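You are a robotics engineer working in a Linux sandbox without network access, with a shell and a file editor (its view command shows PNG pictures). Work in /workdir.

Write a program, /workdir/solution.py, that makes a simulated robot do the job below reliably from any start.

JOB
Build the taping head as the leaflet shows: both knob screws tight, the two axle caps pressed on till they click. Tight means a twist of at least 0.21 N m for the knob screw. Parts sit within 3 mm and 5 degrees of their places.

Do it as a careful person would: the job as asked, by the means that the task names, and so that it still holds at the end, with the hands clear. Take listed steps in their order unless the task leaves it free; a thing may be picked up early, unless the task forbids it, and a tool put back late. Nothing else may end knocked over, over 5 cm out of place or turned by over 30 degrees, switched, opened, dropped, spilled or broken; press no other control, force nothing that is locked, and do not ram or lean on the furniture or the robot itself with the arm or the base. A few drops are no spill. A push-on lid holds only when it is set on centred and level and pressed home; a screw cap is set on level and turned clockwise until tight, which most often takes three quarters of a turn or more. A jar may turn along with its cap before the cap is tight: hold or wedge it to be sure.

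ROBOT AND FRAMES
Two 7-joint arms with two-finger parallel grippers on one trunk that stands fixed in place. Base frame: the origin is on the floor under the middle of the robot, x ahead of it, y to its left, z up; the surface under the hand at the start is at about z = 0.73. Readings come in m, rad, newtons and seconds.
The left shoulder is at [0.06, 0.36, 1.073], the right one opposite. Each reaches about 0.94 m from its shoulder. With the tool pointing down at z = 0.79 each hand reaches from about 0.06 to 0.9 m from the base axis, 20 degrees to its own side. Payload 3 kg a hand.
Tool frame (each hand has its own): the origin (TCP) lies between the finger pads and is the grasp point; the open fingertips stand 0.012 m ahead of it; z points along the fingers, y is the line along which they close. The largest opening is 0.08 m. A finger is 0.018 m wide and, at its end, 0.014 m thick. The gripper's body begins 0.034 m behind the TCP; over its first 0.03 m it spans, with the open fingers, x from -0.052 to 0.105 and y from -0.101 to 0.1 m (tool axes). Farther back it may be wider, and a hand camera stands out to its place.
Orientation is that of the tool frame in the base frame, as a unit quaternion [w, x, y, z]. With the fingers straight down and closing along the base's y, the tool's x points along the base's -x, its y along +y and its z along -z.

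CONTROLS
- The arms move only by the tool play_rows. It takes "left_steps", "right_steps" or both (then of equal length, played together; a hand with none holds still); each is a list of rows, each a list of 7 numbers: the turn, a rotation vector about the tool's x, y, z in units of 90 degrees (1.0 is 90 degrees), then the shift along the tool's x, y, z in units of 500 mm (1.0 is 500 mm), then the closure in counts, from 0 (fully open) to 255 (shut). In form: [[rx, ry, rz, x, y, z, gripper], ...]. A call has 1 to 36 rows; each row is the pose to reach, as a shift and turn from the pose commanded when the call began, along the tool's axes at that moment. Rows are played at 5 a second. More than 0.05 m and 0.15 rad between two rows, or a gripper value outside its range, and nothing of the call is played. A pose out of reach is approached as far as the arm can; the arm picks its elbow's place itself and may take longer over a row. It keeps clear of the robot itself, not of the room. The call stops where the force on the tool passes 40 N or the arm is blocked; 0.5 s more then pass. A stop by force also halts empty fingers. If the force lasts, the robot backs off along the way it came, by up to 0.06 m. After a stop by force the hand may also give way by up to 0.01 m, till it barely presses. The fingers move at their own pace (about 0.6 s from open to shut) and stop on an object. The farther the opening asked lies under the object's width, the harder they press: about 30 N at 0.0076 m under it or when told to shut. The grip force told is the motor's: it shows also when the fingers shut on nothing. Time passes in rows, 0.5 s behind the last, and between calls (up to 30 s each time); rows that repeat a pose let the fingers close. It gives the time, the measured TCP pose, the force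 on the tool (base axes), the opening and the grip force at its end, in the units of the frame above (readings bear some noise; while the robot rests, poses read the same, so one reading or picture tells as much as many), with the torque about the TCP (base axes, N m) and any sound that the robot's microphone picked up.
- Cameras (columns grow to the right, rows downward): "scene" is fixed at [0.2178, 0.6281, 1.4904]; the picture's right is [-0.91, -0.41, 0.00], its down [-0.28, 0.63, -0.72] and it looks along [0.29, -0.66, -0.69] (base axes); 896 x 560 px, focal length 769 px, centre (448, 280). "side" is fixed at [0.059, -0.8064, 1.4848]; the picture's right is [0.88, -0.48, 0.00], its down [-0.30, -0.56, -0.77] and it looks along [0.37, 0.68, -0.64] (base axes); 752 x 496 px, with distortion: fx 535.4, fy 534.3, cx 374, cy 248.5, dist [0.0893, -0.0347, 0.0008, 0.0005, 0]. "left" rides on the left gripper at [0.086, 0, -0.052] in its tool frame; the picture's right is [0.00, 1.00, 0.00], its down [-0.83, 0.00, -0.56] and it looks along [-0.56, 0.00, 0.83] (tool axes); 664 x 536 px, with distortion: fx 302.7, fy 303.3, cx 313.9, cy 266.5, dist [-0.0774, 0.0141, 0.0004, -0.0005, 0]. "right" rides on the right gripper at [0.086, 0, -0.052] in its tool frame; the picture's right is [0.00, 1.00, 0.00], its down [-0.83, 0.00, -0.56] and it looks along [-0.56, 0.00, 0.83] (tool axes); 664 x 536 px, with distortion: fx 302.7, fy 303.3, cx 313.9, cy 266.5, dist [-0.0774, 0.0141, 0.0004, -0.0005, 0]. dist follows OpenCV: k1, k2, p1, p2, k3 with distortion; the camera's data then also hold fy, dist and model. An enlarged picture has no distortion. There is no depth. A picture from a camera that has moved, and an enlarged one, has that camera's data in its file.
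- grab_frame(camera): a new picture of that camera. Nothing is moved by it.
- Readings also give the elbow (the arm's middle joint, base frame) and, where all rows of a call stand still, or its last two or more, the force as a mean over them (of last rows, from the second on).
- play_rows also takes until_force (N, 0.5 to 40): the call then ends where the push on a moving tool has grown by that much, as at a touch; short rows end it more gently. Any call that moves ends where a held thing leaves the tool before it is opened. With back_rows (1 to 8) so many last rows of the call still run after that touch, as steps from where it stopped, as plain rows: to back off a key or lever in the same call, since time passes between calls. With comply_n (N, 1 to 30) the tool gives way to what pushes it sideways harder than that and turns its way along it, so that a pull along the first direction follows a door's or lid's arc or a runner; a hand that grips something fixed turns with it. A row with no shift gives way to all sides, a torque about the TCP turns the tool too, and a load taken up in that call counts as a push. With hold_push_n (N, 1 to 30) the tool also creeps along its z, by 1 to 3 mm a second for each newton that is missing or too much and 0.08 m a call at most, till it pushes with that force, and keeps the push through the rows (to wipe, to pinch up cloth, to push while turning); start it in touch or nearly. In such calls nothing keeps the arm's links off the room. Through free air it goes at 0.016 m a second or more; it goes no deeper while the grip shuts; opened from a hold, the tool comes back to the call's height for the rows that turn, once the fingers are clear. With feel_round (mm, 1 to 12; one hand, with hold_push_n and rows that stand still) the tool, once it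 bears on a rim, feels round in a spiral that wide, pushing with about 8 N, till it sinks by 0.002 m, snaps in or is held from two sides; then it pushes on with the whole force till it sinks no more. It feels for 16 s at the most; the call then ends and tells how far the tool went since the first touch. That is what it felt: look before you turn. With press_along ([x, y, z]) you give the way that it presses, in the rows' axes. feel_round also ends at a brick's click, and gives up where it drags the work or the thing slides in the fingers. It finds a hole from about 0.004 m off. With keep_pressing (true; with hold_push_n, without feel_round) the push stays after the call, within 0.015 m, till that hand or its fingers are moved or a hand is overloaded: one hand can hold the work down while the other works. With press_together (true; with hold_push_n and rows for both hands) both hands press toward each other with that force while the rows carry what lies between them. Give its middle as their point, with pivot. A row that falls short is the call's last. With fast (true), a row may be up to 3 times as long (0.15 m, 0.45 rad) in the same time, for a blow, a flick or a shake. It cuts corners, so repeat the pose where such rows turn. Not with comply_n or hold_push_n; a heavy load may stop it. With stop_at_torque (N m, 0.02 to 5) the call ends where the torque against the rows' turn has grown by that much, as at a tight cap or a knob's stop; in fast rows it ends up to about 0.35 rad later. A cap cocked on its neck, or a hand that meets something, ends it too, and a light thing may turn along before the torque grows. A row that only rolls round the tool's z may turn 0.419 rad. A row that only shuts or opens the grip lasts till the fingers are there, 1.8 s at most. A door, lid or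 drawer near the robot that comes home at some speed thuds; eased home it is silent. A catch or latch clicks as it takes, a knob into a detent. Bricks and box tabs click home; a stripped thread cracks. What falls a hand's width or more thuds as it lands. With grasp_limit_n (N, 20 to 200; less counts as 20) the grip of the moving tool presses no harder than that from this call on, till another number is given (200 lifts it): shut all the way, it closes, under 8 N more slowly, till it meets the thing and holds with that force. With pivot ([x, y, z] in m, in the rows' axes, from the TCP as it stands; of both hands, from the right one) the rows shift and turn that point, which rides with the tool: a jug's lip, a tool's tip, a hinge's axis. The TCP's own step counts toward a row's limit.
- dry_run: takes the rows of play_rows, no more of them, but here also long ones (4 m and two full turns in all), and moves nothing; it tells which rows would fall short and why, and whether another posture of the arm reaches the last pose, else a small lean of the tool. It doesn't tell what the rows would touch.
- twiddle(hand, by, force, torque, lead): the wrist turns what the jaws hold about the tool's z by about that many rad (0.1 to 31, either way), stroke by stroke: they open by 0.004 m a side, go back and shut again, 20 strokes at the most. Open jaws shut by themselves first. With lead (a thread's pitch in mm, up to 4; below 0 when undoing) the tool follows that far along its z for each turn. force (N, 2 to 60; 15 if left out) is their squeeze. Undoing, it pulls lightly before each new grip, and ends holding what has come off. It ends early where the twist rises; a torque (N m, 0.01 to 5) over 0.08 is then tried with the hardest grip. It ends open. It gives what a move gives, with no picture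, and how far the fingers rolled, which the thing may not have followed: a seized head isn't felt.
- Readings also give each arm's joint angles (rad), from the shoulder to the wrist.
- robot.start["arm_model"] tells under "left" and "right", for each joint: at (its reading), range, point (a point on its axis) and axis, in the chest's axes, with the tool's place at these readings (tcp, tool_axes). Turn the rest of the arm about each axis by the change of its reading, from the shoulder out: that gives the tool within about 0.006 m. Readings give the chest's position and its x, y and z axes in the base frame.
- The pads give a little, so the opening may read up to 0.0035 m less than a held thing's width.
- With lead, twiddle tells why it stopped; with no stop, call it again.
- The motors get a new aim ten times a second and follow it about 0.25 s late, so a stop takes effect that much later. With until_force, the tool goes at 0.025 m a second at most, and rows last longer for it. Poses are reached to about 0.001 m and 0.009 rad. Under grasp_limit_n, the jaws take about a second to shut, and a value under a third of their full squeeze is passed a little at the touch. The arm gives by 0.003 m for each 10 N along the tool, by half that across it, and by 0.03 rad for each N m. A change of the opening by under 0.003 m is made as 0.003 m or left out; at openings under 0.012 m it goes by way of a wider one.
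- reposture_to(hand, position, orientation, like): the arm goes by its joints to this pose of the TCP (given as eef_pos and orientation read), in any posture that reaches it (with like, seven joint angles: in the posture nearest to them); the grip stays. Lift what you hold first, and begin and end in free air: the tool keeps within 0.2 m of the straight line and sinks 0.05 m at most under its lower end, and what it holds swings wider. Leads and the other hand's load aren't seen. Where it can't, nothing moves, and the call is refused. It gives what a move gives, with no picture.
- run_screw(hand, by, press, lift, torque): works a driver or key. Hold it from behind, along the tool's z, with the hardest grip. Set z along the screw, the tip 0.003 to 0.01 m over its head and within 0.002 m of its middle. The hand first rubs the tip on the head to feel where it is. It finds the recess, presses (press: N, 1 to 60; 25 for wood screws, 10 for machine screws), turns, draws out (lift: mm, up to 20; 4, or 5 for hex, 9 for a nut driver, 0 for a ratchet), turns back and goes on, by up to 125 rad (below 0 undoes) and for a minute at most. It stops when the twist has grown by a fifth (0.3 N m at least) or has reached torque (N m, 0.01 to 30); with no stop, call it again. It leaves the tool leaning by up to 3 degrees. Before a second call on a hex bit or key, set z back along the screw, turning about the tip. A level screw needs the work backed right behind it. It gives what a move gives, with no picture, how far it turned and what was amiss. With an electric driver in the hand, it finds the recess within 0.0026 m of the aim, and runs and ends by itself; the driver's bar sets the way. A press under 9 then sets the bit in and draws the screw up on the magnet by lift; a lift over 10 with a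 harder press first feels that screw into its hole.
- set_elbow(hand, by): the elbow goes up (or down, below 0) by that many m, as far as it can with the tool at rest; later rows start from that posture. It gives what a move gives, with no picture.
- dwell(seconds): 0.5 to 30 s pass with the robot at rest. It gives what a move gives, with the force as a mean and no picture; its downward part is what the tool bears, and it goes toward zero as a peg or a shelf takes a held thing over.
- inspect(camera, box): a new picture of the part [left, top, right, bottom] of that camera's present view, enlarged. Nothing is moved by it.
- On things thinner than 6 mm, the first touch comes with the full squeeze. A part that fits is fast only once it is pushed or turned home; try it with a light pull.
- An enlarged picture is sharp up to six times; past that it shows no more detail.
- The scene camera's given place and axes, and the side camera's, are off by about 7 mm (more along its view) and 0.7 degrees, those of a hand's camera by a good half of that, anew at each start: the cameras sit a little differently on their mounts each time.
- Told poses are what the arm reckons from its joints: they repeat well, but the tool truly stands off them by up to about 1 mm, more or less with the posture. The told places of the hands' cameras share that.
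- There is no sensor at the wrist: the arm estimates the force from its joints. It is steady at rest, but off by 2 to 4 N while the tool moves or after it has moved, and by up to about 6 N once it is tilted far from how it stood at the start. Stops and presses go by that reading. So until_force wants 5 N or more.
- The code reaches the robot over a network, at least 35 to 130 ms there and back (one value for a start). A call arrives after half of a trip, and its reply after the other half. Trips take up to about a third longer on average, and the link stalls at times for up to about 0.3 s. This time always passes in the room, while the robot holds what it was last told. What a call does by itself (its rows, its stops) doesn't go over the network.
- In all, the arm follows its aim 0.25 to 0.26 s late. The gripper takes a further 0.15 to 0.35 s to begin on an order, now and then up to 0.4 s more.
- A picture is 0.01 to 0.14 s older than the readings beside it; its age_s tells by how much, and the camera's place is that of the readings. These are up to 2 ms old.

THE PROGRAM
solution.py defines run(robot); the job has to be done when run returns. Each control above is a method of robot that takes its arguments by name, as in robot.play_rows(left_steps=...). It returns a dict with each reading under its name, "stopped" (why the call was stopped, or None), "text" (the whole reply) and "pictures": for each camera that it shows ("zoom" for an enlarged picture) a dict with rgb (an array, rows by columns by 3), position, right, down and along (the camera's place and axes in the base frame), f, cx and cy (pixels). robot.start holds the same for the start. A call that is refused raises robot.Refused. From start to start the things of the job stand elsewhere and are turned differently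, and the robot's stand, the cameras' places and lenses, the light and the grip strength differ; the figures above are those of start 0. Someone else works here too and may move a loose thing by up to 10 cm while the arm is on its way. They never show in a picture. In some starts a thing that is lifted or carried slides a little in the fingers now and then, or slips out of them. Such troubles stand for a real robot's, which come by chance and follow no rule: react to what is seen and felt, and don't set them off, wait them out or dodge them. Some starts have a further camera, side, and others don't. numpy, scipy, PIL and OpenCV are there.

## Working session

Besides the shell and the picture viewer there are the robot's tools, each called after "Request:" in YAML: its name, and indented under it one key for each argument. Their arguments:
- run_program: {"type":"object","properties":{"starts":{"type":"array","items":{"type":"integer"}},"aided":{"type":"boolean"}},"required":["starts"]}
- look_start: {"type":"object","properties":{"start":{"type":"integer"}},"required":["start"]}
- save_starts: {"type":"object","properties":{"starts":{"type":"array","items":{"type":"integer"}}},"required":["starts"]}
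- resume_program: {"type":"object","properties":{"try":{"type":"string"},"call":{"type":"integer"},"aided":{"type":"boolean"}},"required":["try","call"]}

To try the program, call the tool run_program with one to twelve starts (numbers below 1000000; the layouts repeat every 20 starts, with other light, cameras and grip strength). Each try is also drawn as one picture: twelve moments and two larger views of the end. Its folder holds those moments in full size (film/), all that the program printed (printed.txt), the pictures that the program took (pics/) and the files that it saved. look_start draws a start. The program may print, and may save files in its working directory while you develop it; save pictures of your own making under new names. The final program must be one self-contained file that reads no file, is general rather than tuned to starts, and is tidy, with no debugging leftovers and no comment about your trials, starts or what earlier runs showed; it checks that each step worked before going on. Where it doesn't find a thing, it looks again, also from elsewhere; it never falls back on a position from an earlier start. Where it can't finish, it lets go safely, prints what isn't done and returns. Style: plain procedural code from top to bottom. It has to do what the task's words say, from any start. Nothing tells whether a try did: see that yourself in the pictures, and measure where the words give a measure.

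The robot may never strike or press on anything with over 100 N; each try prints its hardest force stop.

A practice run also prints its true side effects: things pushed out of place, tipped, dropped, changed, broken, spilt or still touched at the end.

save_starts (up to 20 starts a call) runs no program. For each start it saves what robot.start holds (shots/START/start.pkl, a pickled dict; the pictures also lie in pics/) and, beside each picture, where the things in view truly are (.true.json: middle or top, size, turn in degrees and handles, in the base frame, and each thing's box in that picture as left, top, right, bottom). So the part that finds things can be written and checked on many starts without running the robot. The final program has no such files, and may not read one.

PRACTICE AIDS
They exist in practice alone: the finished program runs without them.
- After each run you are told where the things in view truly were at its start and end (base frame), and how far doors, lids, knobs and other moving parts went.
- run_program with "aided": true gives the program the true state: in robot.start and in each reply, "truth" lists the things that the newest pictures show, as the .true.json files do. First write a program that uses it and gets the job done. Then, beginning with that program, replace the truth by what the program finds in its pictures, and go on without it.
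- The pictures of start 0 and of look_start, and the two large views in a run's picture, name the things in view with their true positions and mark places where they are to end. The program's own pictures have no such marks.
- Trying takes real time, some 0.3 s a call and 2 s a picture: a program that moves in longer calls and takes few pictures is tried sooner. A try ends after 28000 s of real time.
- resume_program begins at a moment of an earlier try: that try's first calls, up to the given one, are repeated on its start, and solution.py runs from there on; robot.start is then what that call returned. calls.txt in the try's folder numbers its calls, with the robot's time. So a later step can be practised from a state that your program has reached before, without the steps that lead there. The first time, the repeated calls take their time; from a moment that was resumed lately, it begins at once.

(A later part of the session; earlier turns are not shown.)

```bash
cd /workdir; cat src/10_base.py src/20_vision.py
```

```text
"""Builds the taping head of the leaflet.

The parts are found and measured by fitting edge models to the pictures of the
hand cameras. Every part is looked at before it is taken, again in the fingers
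over its seat, and once more after it has been let go.
Poses are 4 x 4 matrices in metres; the models are written in millimetres.
"""
import itertools
import re

import cv2
import numpy as np
from scipy.optimize import least_squares
from scipy.spatial import cKDTree
from scipy.spatial.transform import Rotation

MM = 0.001
DEG = np.pi / 180
TABLE_Z = 0.73
HANDS = ("left", "right")
UP = np.array([0.0, 0.0, 1.0])


# ---------------------------------------------------------------- geometry

def pose(position=(0, 0, 0), rotation=np.eye(3)):
    T = np.eye(4)
    T[:3, :3] = rotation
    T[:3, 3] = position
    return T


def turn(axes, angles):
    return Rotation.from_euler(axes, angles).as_matrix()


def twist(x):
    return pose(x[:3], Rotation.from_rotvec(x[3:]).as_matrix())


def untwist(T):
    return np.r_[T[:3, 3], Rotation.from_matrix(T[:3, :3]).as_rotvec()]


def inv(T):
    return pose(-T[:3, :3].T @ T[:3, 3], T[:3, :3].T)


def carry(T, points):
    return np.asarray(points, float) @ T[:3, :3].T + T[:3, 3]


def raised(T, height):
    return pose(height * UP) @ T


def norm(a):
    return np.linalg.norm(a, axis=-1)


def unit(a):
    return a / np.maximum(norm(a), 1e-12)[..., None]


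def wrap(angle):
    return (angle + np.pi) % (2 * np.pi) - np.pi


def heading(vector):
    return np.arctan2(vector[1], vector[0])


def lean(T):
    """Angle between the z axis of a pose and the vertical, up or down."""
    return np.arccos(min(1.0, abs(T[2, 2])))


def pointing(yaw, tilt=0.0):
    """Tool rotation with the fingers down; a positive tilt lifts the camera."""
    return turn("ZY", [yaw, np.pi + tilt])


# ------------------------------------------------------------------ models
# A piece is (edges, planes). A row of edges holds a point, the edge's
# direction, the normals of the two faces that meet there, and its type.

SMOOTH, CREASE, BORE = 0, 1, 2


def circle(radius, z, at=(0, 0), sides=32):
    a = np.arange(sides) * 2 * np.pi / sides
    return np.c_[at[0] + radius * np.cos(a), at[1] + radius * np.sin(a), np.full(sides, z)]


def rounded(length, width, radius, z, at=(0, 0), steps=4):
    corners = []
    for k, (sx, sy) in enumerate([(1, 1), (-1, 1), (-1, -1), (1, -1)]):
        a = np.linspace(k, k + 1, steps) * np.pi / 2
        corners.append(np.c_[at[0] + sx * (length / 2 - radius) + radius * np.cos(a),
                             at[1] + sy * (width / 2 - radius) + radius * np.sin(a), np.full(steps, z)])
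    return np.vstack(corners)


def edge_points(a, b, face_a, face_b, step):
    a, b, face_a, face_b = (q.reshape(-1, 3) for q in (a, b, face_a, face_b))
    counts = np.maximum(1, np.round(norm(b - a) / step)).astype(int)
    i = np.repeat(np.arange(len(a)), counts)
    along = np.concatenate([(np.arange(n) + 0.5) / n for n in counts])[:, None]
    kind = np.where((face_a * face_b).sum(1) < np.cos(40 * DEG), CREASE, SMOOTH)
    return np.c_[a[i] + along * (b - a)[i], unit(b - a)[i], face_a[i], face_b[i], kind[i]]


def solid(rings, step=3.0):
    """Convex body through level rings of points, from bottom to top."""
    rings = np.array(rings, float)
    following = np.roll(rings, -1, 1)
    sides = unit(np.cross(following[:-1] - rings[:-1], rings[1:] - rings[:-1]))
    lid = np.broadcast_to(UP, sides[:1].shape)
    faces = np.concatenate([-lid, sides, lid])
    edges = np.vstack([edge_points(rings, following, faces[:-1], faces[1:], step),
                       edge_points(rings[:-1], rings[1:], np.roll(sides, 1, 1), sides, step)])
    offsets = np.r_[(sides * rings[:-1]).sum(2).ravel(), -rings[0, 0, 2], rings[-1, 0, 2]]
    return edges, np.c_[np.vstack([sides.reshape(-1, 3), -UP, UP]), offsets]


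def lathe(profile, at=(0, 0), sides=32, step=3.0):
    return solid([circle(r, z, at, sides) for r, z in profile], step)


def slab(length, width, radius, bottom, top, at=(0, 0), step=4.0):
    return solid([rounded(length, width, radius, z, at) for z in (bottom, top)], step)


def bore(radius, z, at=(0, 0), facing=1):
    points = circle(radius, z, at, 20)
    normal = np.broadcast_to(facing * UP, points.shape)
    along = unit(np.cross(UP, points - [*at, z]))
    return np.c_[points, along, normal, normal, np.full(len(points), BORE)], None


def tube(radius, height, hole):
    profile = [(radius - 0.8, 0), (radius, 0.8), (radius, height - 0.8), (radius - 0.8, height)]
    return [lathe(profile), bore(hole, height - 1.5), bore(hole, 1.5, facing=-1)]


def skin(edges, planes):
    """Points all over a piece: its edges, and a grid on its top face."""
    low, high = edges[:, :3].min(0), edges[:, :3].max(0)
    x, y = np.meshgrid(np.arange(low[0], high[0], 8.0), np.arange(low[1], high[1], 8.0))
    grid = np.c_[x.ravel(), y.ravel(), np.full(x.size, high[2])]
    grid = grid[(grid @ planes[:, :3].T <= planes[:, 3] + 0.01).all(1)]
    points = np.vstack([edges[:, :3], grid])
    return points[np.unique(np.round(points / 4), axis=0, return_index=True)[1]]


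def bounded(edges, planes, points):
    low, high = edges[:, :3].min(0), edges[:, :3].max(0)
    return {"edges": edges, "planes": planes, "skin": points, "middle": (low + high) / 2,
            "radius": norm(edges[:, :3] - (low + high) / 2).max(), "height": high[2]}


def model(*pieces):
    edges = np.vstack([e for e, _ in pieces])
    edges[:, :3] *= MM
    bodies = [(e, p) for e, p in pieces if p is not None]
    return bounded(edges, [p * [1, 1, 1, MM] for _, p in bodies], np.vstack([skin(e, p) for e, p in bodies]) * MM)


def joined(base, part, shift):
    """One model of two, with the second one shifted."""
    edges = part["edges"] + np.r_[shift, np.zeros(10)]
    planes = [np.c_[p[:, :3], p[:, 3] + p[:, :3] @ shift] for p in part["planes"]]
    return bounded(np.vstack([base["edges"], edges]), base["planes"] + planes,
                   np.vstack([base["skin"], part["skin"] + shift]))


GUIDE_PINS = [(-88, 42), (-12, 44), (-56, -6)]
CHUTE_PINS = [(-20, -46), (16, -46)]
PRESS_PIN = (44, 10)
WIPER_PIN = (92, -38)
PINS = GUIDE_PINS + CHUTE_PINS + [PRESS_PIN, WIPER_PIN]
POSTS = [(-98, -48), (98, 48)]
BLOCK_HOLES = [(-32, 0), (32, 0)]
HANDLE = (-10, -2)
DECK, POST_TOP, PIN_TOP, PLATE_TOP, BLOCK_TOP = 12, 79.5, 95, 85, 30
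SHANK = 12
CHUTE_OUTLINE = [(-29, -9), (29, -9)] + [(x, 12 - 9.6 * (x / 29) ** 2) for x in np.linspace(29, -29, 9)]

MODELS = {
    "frame": model(slab(230, 130, 12, 4, DECK),
                   *[lathe([(4, DECK), (4, PIN_TOP - 1.6), (2.4, PIN_TOP)], p, 16, 6) for p in PINS],
                   *[lathe([(7, DECK), (7, POST_TOP)], p, 24, 6) for p in POSTS]),
    "plate": model(slab(230, 130, 12, 0, 5), slab(44, 16, 3, 5, 30, HANDLE, 3),
                   *[bore(4.9, 5, p) for p in PINS + POSTS]),
    "block": model(slab(108, 44, 4, 0, BLOCK_TOP), *[bore(4.7, BLOCK_TOP - 1, p) for p in BLOCK_HOLES]),
    "easel": model(slab(293, 412, 1, -12, 0, step=8)),
    "guide": model(*tube(12, 66, 4.4)),
    "wiper": model(*tube(17, 66, 4.4)),
    "press": model(*tube(24, 57, 8.4)),
    "sleeve": model(*tube(11, 68, 7.45)),
    "lower bush": model(lathe([(14.2, 0), (15, 0.8), (15, 4.2), (14.2, 5)]),
                        lathe([(7.9, 5), (7.9, 17.2), (7.1, 18)]), bore(4.4, 16.8), bore(4.4, 1.2, facing=-1)),
    "upper bush": model(lathe([(14.2, 13), (15, 13.8), (15, 17.2), (14.2, 18)]),
                        lathe([(7.1, 0), (7.9, 0.8), (7.9, 13)]), bore(4.4, 16.8), bore(4.4, 1.2, facing=-1)),
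    "chute": model(solid([np.c_[CHUTE_OUTLINE, np.full(11, z)] for z in (0, 66)]),
                   *[bore(4.45, z, (x, 0), f) for x in (-18, 18) for z, f in ((64.7, 1), (1.3, -1))]),
    "screw": model(lathe([(3.6, 0), (3.6, SHANK)], sides=16, step=2), lathe([(8, SHANK), (8, 21.5)], step=2),
                   lathe([(12.3, 21.5), (13.8, 23), (13.8, 33.5), (12.3, 35)], step=2)),
    "cap": model(lathe([(9, 0), (9, 13), (6, 16)], step=2)),
}

NAMES = {"head": "head frame", "plate": "cover plate", "block": "screw block", "guide": "guide roller",
         "wiper": "wiper roller", "press": "press roller", "sleeve": "spacer sleeve", "chute": "tape chute",
         "lower bush": "lower flanged bush", "upper bush": "upper flanged bush", "screw": "knob screw",
         "cap": "axle cap"}

# Boxes that enclose the hand, in its tool frame: low corner, high corner.
HAND_BOXES = [((-21, -102, -128), (21, 102, -34)),
              ((-53, -18, -82), (-21, 18, -42)),
              ((73, -16, -84), (108, 16, -47)),
              ((21, -8, -100), (80, 8, -64)),
              ((-46, -46, -160), (46, 46, -95)),
              ((-56, -56, -290), (56, 56, -150))]
FINGER_BOXES = [((-9, 0, -10), (9, 15, 12)), ((-10, 3, -18), (10, 21, -10)), ((-11, 8, -34), (11, 27, -18))]


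def hand_boxes(opening):
    """Low and high corners of the six finger boxes and of the hand's other boxes."""
    finger = np.array(FINGER_BOXES) * MM + [0, opening / 2, 0]
    return np.concatenate([finger, np.sort(finger * [1, -1, 1], axis=1), np.array(HAND_BOXES) * MM])


# ------------------------------------------------------------------- state

ARMS = {}      # per hand: tool pose, opening, camera mount, what it holds and how
THINGS = []    # per thing: kind and pose; a fitted part becomes a piece of the head
SOUNDS = []    # what the microphone has picked up
TABLE = {}     # the outline round all that stood on the table at first


class Trouble(Exception):
    """The job cannot go on."""


def things(kind):
    return [thing for thing in THINGS if thing["kind"] == kind]


def without(*left_out):
    return [thing for thing in THINGS if not any(thing is other for other in left_out)]


def head():
    return things("head")[0]


def is_covered():
    """Whether the plate, whose handle stands over the pins, is on the head."""
    return bool(MODELS["head"]["height"] > (PIN_TOP + 10) * MM)


def follow():
    """Lets held things follow the hand."""
    for arm in ARMS.values():
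        if arm["held"]:
            arm["held"]["T"] = arm["tool"] @ inv(arm["grip"])


def skin_of(thing):
    return carry(thing["T"], MODELS[thing["kind"]]["skin"])


def middle(thing):
    return carry(thing["T"], MODELS[thing["kind"]]["middle"])


def tilt_of(T):
    """Degrees by which a thing is tipped from standing upright."""
    return np.arccos(np.clip(T[2, 2], -1, 1)) / DEG


def upright(T):
    return tilt_of(T) < 20


# ---------------------------------------------------------------- pictures

CAMERA_ON_TOOL = pose([0.0864, 0, -0.0528], np.array([[0, 1, 0], [-0.8269, 0, -0.5623], [-0.5623, 0, 0.8269]]).T)


def told_tool(picture):
    axes = Rotation.from_matrix(np.array([picture["right"], picture["down"], picture["along"]]).T)
    return pose(picture["position"], axes.as_matrix()) @ inv(CAMERA_ON_TOOL)


def intrinsics(picture):
    return np.array([[picture["f"], 0, picture["cx"] - 0.5],
                     [0, picture.get("fy", picture["f"]), picture["cy"] - 0.5], [0, 0, 1]])


def make_view(hand, picture, opening):
    K, image = intrinsics(picture), picture["rgb"]
    if picture.get("dist") is not None:
        image = cv2.undistort(image, K, np.asarray(picture["dist"], float))
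    image = cv2.GaussianBlur(image.astype(np.float32), (0, 0), 0.8)
    grain = np.median(norm(image[::4, 2::4] - image[::4, :-2:4])) / 2
    return {"hand": hand, "image": image, "K": K, "tool": told_tool(picture), "opening": opening,
            "faint": max(2.5, 2.5 * grain)}


def camera(view):
    return view["tool"] @ ARMS[view["hand"]]["mount"]


def project(view, points):
    x = carry(inv(camera(view)), points) @ view["K"].T
    return x[..., :2] / np.maximum(x[..., 2:], 1e-3)


def zoom_box(hand, points, margin):
    """Box of the hand camera's picture that holds these points with a margin round them."""
    arm = ARMS[hand]
    x = carry(inv(arm["tool"] @ arm["mount"]), points)
    x[:, 2] = np.maximum(x[:, 2], 0.03)
    x[:, :2] = np.clip(x[:, :2], -1.3 * x[:, 2:], 1.3 * x[:, 2:])
    uv = cv2.projectPoints(x, np.zeros(3), np.zeros(3), arm["K"], arm["dist"])[0][:, 0]
    size = arm["size"]
    low, high = np.clip(uv.min(0), 0, size), np.clip(uv.max(0), 0, size)
    extent = high - low + 2 * margin * arm["K"][0, 0] / x[:, 2].mean()
    half = size / 2 * np.clip((extent / size).max(), 1 / 6, 1)
    centre = np.clip((low + high) / 2, half, size - half)
    return [int(v) for v in (*(centre - half), *(centre + half))]


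def look(robot, hand, points=None, margin=0.012):
    """A picture from the hand's camera, enlarged on the points if any are given."""
    arm = ARMS[hand]
    if points is None:
        picture = robot.grab_frame(camera=hand)["pictures"][hand]
    else:
        picture = robot.inspect(camera=hand, box=zoom_box(hand, points, margin))["pictures"]["zoom"]
    view = make_view(hand, picture, arm["opening"])
    arm["trim"] = inv(arm["told"]) @ view["tool"]
    arm["tool"] = view["tool"]
    follow()
    if arm["held"]:
        view["load"] = arm["held"], dict(arm["held"])
    return view


# ------------------------------------------------------------ edge fitting

def behind(points, eye, bodies, slack=0.3 * MM):
    """Which points are hidden from the eye by one of the convex bodies."""
    hidden = np.zeros(len(points), bool)
    for planes in bodies:
        a = points @ planes[:, :3].T - planes[:, 3] + slack
        b = planes[:, :3] @ eye - planes[:, 3] + slack
        t = a / np.where(a == b, 1e-12, a - b)
        enter = np.where((a > 0) & (b <= 0), t, 0).max(1)
        leave = np.where((a <= 0) & (b > 0), t, 1).min(1)
        hidden |= (enter < leave) & ~((a > 0) & (b > 0)).any(1)
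    return hidden


def covered(points, view, others):
    """Which points the fingers or other things hide, or the picture leaves out."""
    eye = camera(view)[:3, 3]
    uv = project(view, points)
    hidden = ((uv < 6) | (uv > np.array(view["image"].shape[1::-1]) - 7)).any(1)
    boxes = [np.c_[np.vstack([-np.eye(3), np.eye(3)]), np.r_[-low, high]]
             for low, high in hand_boxes(view["opening"])[:7]]
    back = inv(view["tool"])
    hidden |= behind(carry(back, points), carry(back, eye), boxes, -0.5 * MM)
    rays = unit(points - eye)
    held, as_held = view.get("load", (None, None))
    for thing in (as_held if other is held else other for other in others):
        shape, back = MODELS[thing["kind"]], inv(thing["T"])
        near = np.nonzero(~hidden & (norm(np.cross(rays, middle(thing) - eye)) < shape["radius"]))[0]
        if len(near):
            hidden[near] = behind(carry(back, points[near]), carry(back, eye), shape["planes"], -0.2 * MM)
    return hidden


def visible_edges(kind, T, view, others):
    shape = MODELS[kind]
    edges = shape["edges"]
    eye = carry(inv(T), camera(view)[:3, 3])
    rays = eye - edges[:, :3]
    front_a, front_b = (edges[:, 6:9] * rays).sum(1) > 0, (edges[:, 9:12] * rays).sum(1) > 0
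    keep = (front_a != front_b) | (front_a & front_b & (edges[:, 12] != SMOOTH))
    edges, rays = edges[keep], unit(rays[keep])
    lifted = edges[:, :3] + 0.004 * rays * (edges[:, 12:] == BORE)
    keep = ~behind(lifted, eye, shape["planes"])
    keep[keep] = ~covered(carry(T, lifted[keep]), view, others)
    return edges[keep]


def find_edges(view, points, directions, reach):
    """Searches the picture across model edges.

    Gives, for each point, the direction in space across its edge, how far that
    way the picture's edge lies, its strength, and the size of a pixel there.
    """
    C = camera(view)
    uv = project(view, points)
    along = unit(project(view, points + 1e-4 * directions) - uv)
    across = along[:, ::-1] * [1, -1]
    normal = unit(np.cross(points - C[:3, 3], directions))
    gain = ((project(view, points + 1e-4 * normal) - uv) * across).sum(1) / 1e-4
    span = max(1.5, reach * np.median(np.abs(gain)))
    steps = np.arange(-np.ceil(1.5 * span) - 1, np.ceil(1.5 * span) + 1.1, 0.5)
    line = uv[:, None] + steps[None, :, None] * across[:, None]
    profile = sum(cv2.remap(view["image"], (line + k * along[:, None]).astype(np.float32), None,
                            cv2.INTER_LINEAR, borderMode=cv2.BORDER_REPLICATE) for k in (-1.5, 0, 1.5)) / 3
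    slope = norm(profile[:, 2:] - profile[:, :-2])
    before, here, after, steps = slope[:, :-2], slope[:, 1:-1], slope[:, 2:], steps[2:-2]
    peaks = (here >= after) & (here > before) & (here > view["faint"])
    merit = peaks * np.sqrt(here) * np.exp(-0.5 * (steps / span) ** 2)
    best = np.arange(len(points)), merit.argmax(1)
    bend = np.minimum(before[best] - 2 * here[best] + after[best], -1e-6)
    shift = steps[best[1]] + 0.5 * np.clip(0.5 * (before[best] - after[best]) / bend, -1, 1)
    return normal, shift / gain, here[best] * peaks[best] / view["faint"], 1 / np.abs(gain)


def measure(T, edges, views, reach):
    """find_edges over several views, with the points in front."""
    found = []
    for view, e in zip(views, edges):
        if len(e):
            points = carry(T, e[:, :3])
            found.append((points, *find_edges(view, points, e[:, 3:6] @ T[:3, :3].T, reach)))
    return [np.concatenate(column) for column in zip(*found)]


def support(kind, T, views, others=()):
    """Share of the model's visible edge points that the pictures show; a few points count for little."""
    edges = [visible_edges(kind, T, view, others) for view in views]
    count = sum(len(e) for e in edges)
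    if not count:
        return 0.0
    _, _, offset, strength, pixel = measure(T, edges, views, 0.4 * MM)
    return np.sum((strength > 0) & (np.abs(offset) < np.maximum(0.5 * MM, 0.9 * pixel))) / max(count, 35)


def fit(kind, start, views, freedom, reach, others=(), axes=np.eye(3)):
    """Pose that lays the model's edges on the pictures', and its support.

    freedom: how far the pose may stray from the start, along and about the
    axes, in mm and degrees. reach: how far off the edges are first sought, in mm.
    """
    freedom = np.asarray(freedom, float) * np.repeat([MM, DEG], 3)
    pivot = pose(carry(start, MODELS[kind]["middle"]), axes)
    x, T = np.zeros(6), start
    for reach in np.geomspace(reach, 0.5, int(2.5 * np.log(reach / 0.5)) + 2) * MM:
        edges = [visible_edges(kind, T, view, others) for view in views]
        if sum(len(e) for e in edges) < 8:
            return T, 0.0
        points, normal, offset, strength, pixel = measure(T, edges, views, reach)
        arms = points - carry(T, MODELS[kind]["middle"])
        J = np.c_[normal @ axes, np.cross(arms, normal) @ axes] * freedom
        sigma = np.maximum(0.5 * pixel, max(0.12 * MM, 0.4 * reach))
        step = np.zeros(6)
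        for _ in range(6):
            weight = np.minimum(strength / 4, 1) / (sigma ** 2 + (offset - J @ step) ** 2) / 4
            step = np.linalg.solve(J.T @ (J * weight[:, None]) + np.eye(6), J.T @ (weight * offset) - x)
        x = x + step
        T = pivot @ twist(x * freedom) @ inv(pivot) @ start
    return T, support(kind, T, views, others)
```

```bash
cd /workdir; cat src/25_find.py src/30_motion.py
```

```text
# ------------------------------------------------------------ finding things

HUES = {"red": (4, 12), "orange": (32, 8), "yellow": (46, 6), "green": (139, 25), "blue": (227, 20)}
CELL = 2 * MM
TABLE_AREA = np.array([[0.14, -0.80], [1.10, 0.70]])

# The ways each kind can rest: its tilt, its spin about its own axis, the colour and outline
# of the patch that marks it from above, and in how many ways it may be turned for one such patch.
RESTS = {
    "head": [(0, 0, "blue", rounded(230, 130, 12, DECK), 2), (0, 0, "black", rounded(44, 16, 3, 110, HANDLE), 2)],
    "block": [(0, 0, "black", rounded(108, 44, 4, BLOCK_TOP), 1)],
    "plate": [(0, 0, "black", rounded(44, 16, 3, 30, HANDLE), 2)],
    "press": [(0, 0, "black", circle(24, 57), 1), (90, 0, "black", rounded(57, 48, 1, 24), 4)],
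    "wiper": [(0, 0, "red", circle(17, 66), 1), (90, 0, "red", rounded(66, 34, 1, 17), 1)],
    "chute": [(0, 0, "green", rounded(58, 18, 4, 66), 2), (90, 0, "green", rounded(66, 18, 4, 55), 2),
              *[(90, spin, "green", rounded(66, 58, 1, 12), 4) for spin in (90, -90)]],
    "sleeve": [(0, 0, "dark", circle(7.5, 67), 1), (90, 0, "shaded", rounded(72, 26, 1, 11), 1)],
    "guide": [(0, 0, "dark", circle(4.5, 65), 1), (90, 0, "shaded", rounded(70, 28, 1, 12), 1)],
    "upper bush": [(0, 0, "orange", circle(15, 18), 1), (61.5, 0, "orange", circle(12, 12), 8),
                   (180, 0, "orange", circle(15, 5), 1)],
    "lower bush": [(0, 0, "orange", circle(15, 5), 1), (118.5, 0, "orange", circle(12, 12), 8),
                   (180, 0, "orange", circle(15, 18), 1)],
    "screw": [(65.5, 0, "red", circle(13, 16, (9, 0)), 8), (90, 0, "red", circle(12, 14, (11, 0)), 8),
              (180, 0, "red", circle(14, 10), 1)],
    "cap": [(0, 0, "yellow", circle(9, 12), 1), (90, 0, "yellow", circle(9, 9), 8), (180, 0, "yellow", circle(9, 12), 1)],
}


def resting(kind, tilt, position, yaw, spin=0, level=TABLE_Z):
    """Pose of a thing that rests on a level face with this tilt."""
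    shape, R = MODELS[kind], turn("YZ", [tilt * DEG, spin * DEG])
    shift = -R[:, 2] * shape["middle"][2]
    shift[2] = -(shape["edges"][:, :3] @ R[2]).min() if tilt else 0
    return pose([*position[:2], level], turn("z", yaw)) @ pose(shift, R)


def colour_map(view, colour):
    """How much each pixel has the colour, judged against the table's grey."""
    if "hsv" not in view:
        pixels = view["image"][:340:4, ::4].reshape(-1, 3)
        order = np.argsort(pixels.sum(1))
        grey = np.median(pixels[order[len(order) // 2:len(order) * 4 // 5]], axis=0)
        view["hsv"] = cv2.split(cv2.cvtColor(view["image"] / np.maximum(grey, 1), cv2.COLOR_RGB2HSV))
    hue, saturation, value = view["hsv"]
    vivid = np.clip((saturation - 0.25) / 0.2, 0, 1)
    if colour == "black":
        return np.clip((0.72 - value) / 0.27, 0, 1) * (1 - vivid)
    if colour == "dark":
        return np.clip(1.2 - value, 0, 1) * (1 - 0.5 * vivid)
    if colour == "shaded":
        steps = cv2.morphologyEx(value, cv2.MORPH_GRADIENT, np.ones((5, 5), np.uint8))
        return np.clip((steps - 0.03) / 0.12, 0, 1) * (1 - vivid)
    if colour == "print":
        lines = cv2.morphologyEx(value, cv2.MORPH_BLACKHAT, np.ones((7, 7), np.uint8)) > 0.06
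        return np.minimum(3 * cv2.blur(lines.astype(np.float32), (9, 9)), 1) * (1 - vivid)
    centre, width = HUES[colour]
    return vivid * np.exp(-(((hue - centre + 180) % 360 - 180) / width) ** 4)


def plan_view(views, colour, height, area, others):
    """Map of a colour on a level plane, as the mean over the views that see each cell."""
    size = tuple(int(n) for n in (area[1] - area[0]) / CELL)
    x, y = np.meshgrid(*(np.linspace(a, b, n // 3) for a, b, n in zip(*area, size)))
    grid = np.c_[x.ravel(), y.ravel(), np.full(x.size, height)]
    plane = np.array([[CELL, 0, area[0, 0]], [0, CELL, area[0, 1]], [0, 0, height], [0, 0, 1]])
    total = weights = np.zeros(size[::-1], np.float32)
    for view in views:
        seen = ~covered(grid, view, others) / norm(grid - camera(view)[:3, 3]) ** 2
        weight = cv2.resize(seen.reshape(x.shape).astype(np.float32), size)
        warp = view["K"] @ inv(camera(view))[:3] @ plane
        total = total + weight * cv2.warpPerspective(colour_map(view, colour), warp, size,
                                                     flags=cv2.INTER_LINEAR | cv2.WARP_INVERSE_MAP)
        weights = weights + weight
    return total / np.maximum(weights, 3)


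def template(outline, yaw):
    """Weights that reward a colour inside an outline and punish it just outside."""
    corners = (outline * MM @ turn("z", yaw).T)[:, :2] / CELL
    rim = int(np.clip(np.abs(corners).max() / 8, 3, 12))
    half = int(np.abs(corners).max()) + rim + 2
    inside = cv2.fillConvexPoly(np.zeros((2 * half + 1,) * 2, np.uint8), np.int32((corners + half) * 16), 1, shift=4)
    around = cv2.dilate(inside, cv2.getStructuringElement(cv2.MORPH_ELLIPSE, (2 * rim + 1,) * 2)) - inside
    return np.float32(inside / inside.sum() - around / around.sum())


def guesses(kind, rest, views, level, area, others, count):
    """The places where the patch of a resting thing shows best: its match, and poses to try."""
    tilt, spin, colour, outline, ways = rest
    centre = outline.mean(0)
    radii = norm(outline - centre)
    plan = plan_view(views, colour, level + centre[2] * MM, area, others)
    yaws = np.arange(0, np.pi, min(15 * DEG, 12 / radii.max())) if np.ptp(radii) > 0.1 else [0.0]
    best, which = np.zeros_like(plan), np.zeros(plan.shape, int)
    for k, yaw in enumerate(yaws):
        match = cv2.filter2D(plan, -1, template(outline - centre, yaw), borderType=cv2.BORDER_CONSTANT)
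        best, which = np.maximum(best, match), np.where(match > best, k, which)
    for _ in range(count):
        _, match, _, cell = cv2.minMaxLoc(best)
        if match < (0.35 if colour in HUES else 0.2):
            return
        turns = yaws[which[cell[::-1]]] + np.arange(ways) * 2 * np.pi / ways
        patch = area[0] + CELL * np.array(cell)
        yield match, [resting(kind, tilt, patch - (turn("z", a) @ centre)[:2] * MM, a, spin, level) for a in turns]
        cv2.circle(best, cell, int(radii.max() * MM / CELL) + 4, 0, -1)


def best_views(views, point, count=4):
    """The views that show a point from nearest by."""
    seeing = [v for v in views if not covered(point[None], v, [])[0]]
    return sorted(seeing, key=lambda v: norm(camera(v)[:3, 3] - point))[:count]


def overlap(a, b):
    """Whether two things would stand in one another."""
    for first, second in ((a, b), (b, a)):
        points = carry(inv(second["T"]), skin_of(first))
        for planes in MODELS[second["kind"]]["planes"]:
            if ((points @ planes[:, :3].T - planes[:, 3]).max(1) < -2.5 * MM).any():
                return True
    return False


def floors(others, area):
    """Where a thing may have come to rest, as level and area: the table, and the flat tops of other things."""
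    found = [(TABLE_Z, area)]
    for thing in others:
        top = {"block": BLOCK_TOP, "plate": 5, "head": PLATE_TOP if is_covered() else DECK}.get(thing["kind"])
        points = skin_of(thing)[:, :2]
        if top and (points.max(0) > area[0]).all() and (points.min(0) < area[1]).all():
            found.append((TABLE_Z + top * MM, np.array([points.min(0) - 0.03, points.max(0) + 0.03])))
    return found


def find(kind, views, others, area=TABLE_AREA, fallen=False):
    """What the views show that may be a thing of this kind, the clearest first."""
    rests, places = RESTS[kind][:1], [(TABLE_Z, area)]
    if kind == "head":
        rests = [RESTS[kind][is_covered()]]
    elif fallen:
        rests, places = RESTS[kind], floors(others, area)
    found = []
    for rest, (level, area) in itertools.product(rests, places):
        for match, starts in guesses(kind, rest, views, level, area, others, 9 if level == TABLE_Z else 2):
            near = best_views(views, carry(starts[0], MODELS[kind]["middle"]))
            T, share = max((fit(kind, start, near, (8, 8, 1, 0.1, 0.1, 20), 6, others) for start in starts),
                           key=lambda result: result[1])
            found.append({"kind": kind, "T": T, "share": share, "score": share + match})
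    found = [thing for thing in found if thing["share"] > 0.3 and thing["score"] > 0.7]
    return sorted(found, key=lambda thing: -thing["score"])


def find_easel(views):
    """The leaflet's board: the place where there is print on it and none just beside it."""
    rim = [((x, side * 206), (0, side)) for x in range(-130, 60, 20) for side in (-1, 1)]
    rim += [((-146, y), (-1, 0)) for y in range(-190, 191, 20)]
    points = np.array([[*(np.array(at) + gap * np.array(out)), 0] for gap in (-45, -22, -2, 14, 30, 50) for at, out in rim]) * MM
    signs = np.repeat([1, -1], 3 * len(rim))
    maps = [colour_map(view, "print") for view in views]
    best = np.array([0.75, 0.0, 0.0])
    for spans, count in (((0.3, 0.4, 0.5), (31, 33, 11)), ((0.025, 0.03, 0.12), (11, 13, 9))):
        xs, ys, yaws = (np.linspace(b - s, b + s, n) for b, s, n in zip(best, spans, count))
        shifts = np.array([(x, y, 0) for x in xs for y in ys])
        boards = np.concatenate([carry(resting("easel", -60, (0, 0), yaw), points) + shifts[:, None] for yaw in yaws])
        score = 0
        for view, printed in zip(views, maps):
            seen = cv2.remap(printed, project(view, boards).astype(np.float32), None, cv2.INTER_LINEAR)
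            score = score + seen @ signs
        turned, shifted = divmod(score.argmax(), len(shifts))
        best = np.r_[shifts[shifted, :2], yaws[turned]]
    T, share = fit("easel", resting("easel", -60, best[:2], best[2]), views, (8, 8, 1, 0.1, 0.1, 3), 10)
    return [{"kind": "easel", "T": T}] if share > 0.3 else []


def calibrate(hand, frame, views):
    """Finds how the camera sits on the hand from several views of the frame. Gives the misfit."""
    marks = np.array([(*p, z) for p in PINS + POSTS for z in (DECK, PIN_TOP)]) * MM
    fits = max(([fit("frame", frame["T"] @ pose(rotation=turn("z", flip)), [view], (10, 10, 10, 3, 3, 3), 12)
                 for view in views] for flip in (0, np.pi)), key=lambda found: sum(share for _, share in found))
    seen = [(view, project(view, carry(T, marks))) for view, (T, share) in zip(views, fits) if share > 0.65]
    if len(seen) < 4:
        return np.inf
    start = max(fits, key=lambda found: found[1])[0]

    def misfit(x):
        ARMS[hand]["mount"], frame["T"] = CAMERA_ON_TOOL @ twist(x[:6]), start @ twist(x[6:])
        points = carry(frame["T"], marks)
        errors = [(project(view, points) - uv) * norm(points - camera(view)[:3, 3])[:, None] / view["K"][0, 0]
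                  for view, uv in seen]
        level = [2 * (frame["T"][2, 3] - TABLE_Z), *(0.6 * frame["T"][:2, 2])]
        return np.r_[np.ravel(errors), level, 0.15 * x[:3], 0.06 * x[3:6]] / MM

    errors = misfit(least_squares(misfit, np.zeros(12), x_scale=MM).x)
    return np.sqrt(np.mean(errors[:-9] ** 2)) * MM


# ------------------------------------------------------------------ motion

SHOULDER = {"left": np.array([0.06, 0.36, 1.073]), "right": np.array([0.06, -0.36, 1.073])}
SIDE = {"left": 1, "right": -1}
PARKED = {hand: pose([0.34, SIDE[hand] * 0.66, 1.04], pointing(0)) for hand in HANDS}
FULL_OPENING = 0.08
CLEAR_Z = TABLE_Z + 0.13
CORNERS = np.array(list(itertools.product((0, 1), repeat=3)))


def read_arms(reply):
    for hand, arm in ARMS.items():
        w, x, y, z = reply[hand + "_orientation"]
        arm["told"] = pose(reply[hand + "_eef_pos"], Rotation.from_quat([x, y, z, w]).as_matrix())
        arm["tool"] = arm["told"] @ arm["trim"]
        arm["opening"] = reply[hand + "_finger_gap"]
    SOUNDS.extend(re.findall(r"heard: (.*)", reply.get("text", "")))
    follow()
    return reply


def set_up(robot):
    ARMS.clear()
    THINGS.clear()
    MODELS["head"] = MODELS["frame"]
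    for hand in HANDS:
        picture = robot.start["pictures"][hand]
        ARMS[hand] = {"closure": 0, "mount": CAMERA_ON_TOOL, "held": None, "trim": np.eye(4),
                      "K": intrinsics(picture), "dist": np.asarray(picture.get("dist", np.zeros(5)), float),
                      "size": np.array(picture["rgb"].shape[1::-1])}
    read_arms(robot.start)


def mid_yaw(hand, position):
    """Yaw of the tool at which the wrist stands in the middle of its range."""
    return heading(position - SHOULDER[hand]) - SIDE[hand] * 45 * DEG


def yaw_of(hand, T):
    """The tool's yaw, counted the way that the wrist can turn."""
    centre = mid_yaw(hand, T[:3, 3])
    return centre + wrap(heading(T[:2, 1]) - np.pi / 2 - centre)


def strain(hand, T):
    """How awkward a pose is for the arm: 0 when easy, 1 at its limits, more beyond."""
    wrist = carry(T, [0, 0, -0.207]) - SHOULDER[hand]
    axial = wrist @ T[:3, 2]
    span = np.hypot(axial, np.sqrt(wrist @ wrist - axial ** 2) - 0.088)
    roll = abs(yaw_of(hand, T) - mid_yaw(hand, T[:3, 3])) / DEG
    return max(0, (span - 0.62) / 0.085, (0.30 - span) / 0.17, (roll - 90) / 60)


def boxes_of(hand):
    """The boxes that enclose the hand as it is, with what it holds."""
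    arm = ARMS[hand]
    boxes = hand_boxes(arm["opening"])
    if arm["held"]:
        load = carry(inv(arm["grip"]), MODELS[arm["held"]["kind"]]["skin"])
        boxes = np.concatenate([boxes, [[load.min(0), load.max(0)]]])
    return boxes


def lowest(T, boxes):
    return carry(T, boxes[:, :1] + CORNERS * (boxes[:, 1:] - boxes[:, :1]))[..., 2].min()


def aloft(T, boxes, level=CLEAR_Z):
    """The pose over T at which all the boxes are above the level."""
    return raised(T, max(0, level - lowest(T, boxes)))


def obstacles(some):
    """Points on these things; the easel, which is less well known, is made larger."""
    points = [np.zeros((0, 3))]
    for thing in some:
        if thing["kind"] == "easel":
            points.append(carry(thing["T"], MODELS["easel"]["skin"] * [1.06, 1.08, 1] + [0, 0, 0.015]))
        else:
            points.append(skin_of(thing))
    return np.vstack(points)


def clearance(T, boxes, points, enough=0.02):
    """Distance between boxes in the frame T and the nearest of the points."""
    local = carry(inv(T), points)
    local = local[((local > boxes.min((0, 1)) - enough) & (local < boxes.max((0, 1)) + enough)).all(1)]
    outside = np.maximum(np.maximum(boxes[:, :1] - local, local - boxes[:, 1:]), 0)
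    return norm(outside).min(initial=enough)


def between(A, B, step=0.03, angle=0.11):
    """Poses along the straight way from A to B, without A."""
    x = untwist(inv(A) @ B)
    n = int(max(norm(x[:3]) / step, norm(x[3:]) / angle)) + 1
    return [A @ twist(x * (i + 1) / n) for i in range(n)]


def swing(hand, A, B):
    """Poses from A to B that turn the wrist within its range and keep off the shoulder."""
    yaws = yaw_of(hand, A), yaw_of(hand, B)
    plain = [pose(rotation=turn("z", -yaw) @ T[:3, :3]) for yaw, T in zip(yaws, (A, B))]
    nod = untwist(inv(plain[0]) @ plain[1])
    radii = [norm((T[:3, 3] - SHOULDER[hand])[:2]) for T in (A, B)]
    n = int(max(norm(B[:3, 3] - A[:3, 3]) / 0.035, np.hypot(yaws[1] - yaws[0], norm(nod)) / 0.105)) + 1
    poses = []
    for t in np.arange(1, n + 1) / n:
        position = (1 - t) * A[:3, 3] + t * B[:3, 3]
        out = (position - SHOULDER[hand])[:2]
        least = min(0.38, (1 - t) * radii[0] + t * radii[1])
        position[:2] += unit(out) * max(0, least - norm(out))
        poses.append(pose(position, turn("z", (1 - t) * yaws[0] + t * yaws[1])) @ plain[0] @ twist(t * nod))
    return poses


def rows_for(hand, poses):
    """Rows for these poses; a turn runs on past the half circle."""
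    back, rows, last = inv(ARMS[hand]["tool"]), [], np.zeros(3)
    for T in poses:
        x = untwist(back @ T)
        last = min(x[3:], x[3:] - 2 * np.pi * unit(x[3:]), key=lambda turned: norm(turned - last))
        rows.append([*map(float, last / (np.pi / 2)), *map(float, x[:3] / 0.5), ARMS[hand]["closure"]])
    return rows


def in_reach(robot, hand, stops):
    """Whether the arm can follow a way through these poses."""
    poses = []
    for A, B in zip([ARMS[hand]["tool"]] + stops, stops):
        poses += swing(hand, A, B)[::-6][::-1]
    try:
        return "every row is in reach" in robot.dry_run(**{hand + "_steps": rows_for(hand, poses)})["text"]
    except robot.Refused:
        return False


def off_by(hand, T):
    """How far the tool is from a pose; a radian counts as 0.15 m."""
    x = untwist(inv(T) @ ARMS[hand]["tool"])
    return max(norm(x[:3]), 0.15 * norm(x[3:]))


def play(robot, hand, poses, rest=0, **options):
    """Moves the hand through the poses, until it is stopped or falls short. Gives the last reply."""
    calls, first = [[]], ARMS[hand]["tool"]
    for T in [T for A, B in zip([first] + poses, poses) for T in between(A, B, 0.045)]:
        if len(calls[-1]) == 32 or norm(untwist(inv(first) @ T)[3:]) > 2.4:
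            first = calls[-1][-1]
            calls.append([])
        calls[-1].append(T)
    calls[-1] += [calls[-1][-1]] * rest
    for call in calls:
        reply = read_arms(robot.play_rows(**{hand + "_steps": rows_for(hand, call)}, **options))
        if reply["stopped"] or off_by(hand, call[-1]) > 0.007:
            break
    return reply


def move(robot, hand, T, rest=0):
    """A short, straight move through free air."""
    return play(robot, hand, between(ARMS[hand]["tool"], T), rest)


def feel(robot, hand, T, force=10, rest=0):
    """A slow, straight move that ends at a touch."""
    return play(robot, hand, between(ARMS[hand]["tool"], T, 0.003, 0.03), rest, until_force=force)


def set_jaws(robot, hand, opening, **options):
    ARMS[hand]["closure"] = int(round(255 * (1 - np.clip(opening / FULL_OPENING, 0, 1))))
    return play(robot, hand, [ARMS[hand]["tool"]], **options)


def travel(robot, hand, target):
    """Takes the hand up, over everything, and down to the target. Tells whether it got there."""
    start, boxes = ARMS[hand]["tool"], boxes_of(hand)
    points = obstacles(without(ARMS[hand]["held"]))
    for level in CLEAR_Z + np.arange(0, 0.25, 0.04):
        up, over = aloft(start, boxes, level), aloft(target, boxes, level)
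        way = swing(hand, up, over)
        if all(clearance(T, boxes, points) > 0.012 for T in way[:-1]):
            break
    if not in_reach(robot, hand, [up, over, target]):
        return False
    rise = between(start, up) + [up] if up[2, 3] > start[2, 3] else []
    sink = [over] + between(over, target) if over[2, 3] > target[2, 3] else []
    play(robot, hand, rise + way + sink, rest=3)
    return off_by(hand, target) < 0.007


def is_parked(hand):
    return off_by(hand, PARKED[hand]) < 0.03


def park(robot, hand):
    if not is_parked(hand) and not travel(robot, hand, PARKED[hand]):
        move(robot, hand, aloft(ARMS[hand]["tool"], boxes_of(hand), CLEAR_Z + 0.14))
        read_arms(robot.reposture_to(hand=hand, position=PARKED[hand][:3, 3].tolist(), orientation=[0, 0, 1, 0]))


def make_room(robot, hand):
    """Takes the other hand out of this one's way."""
    park(robot, HANDS[hand == "left"])
```

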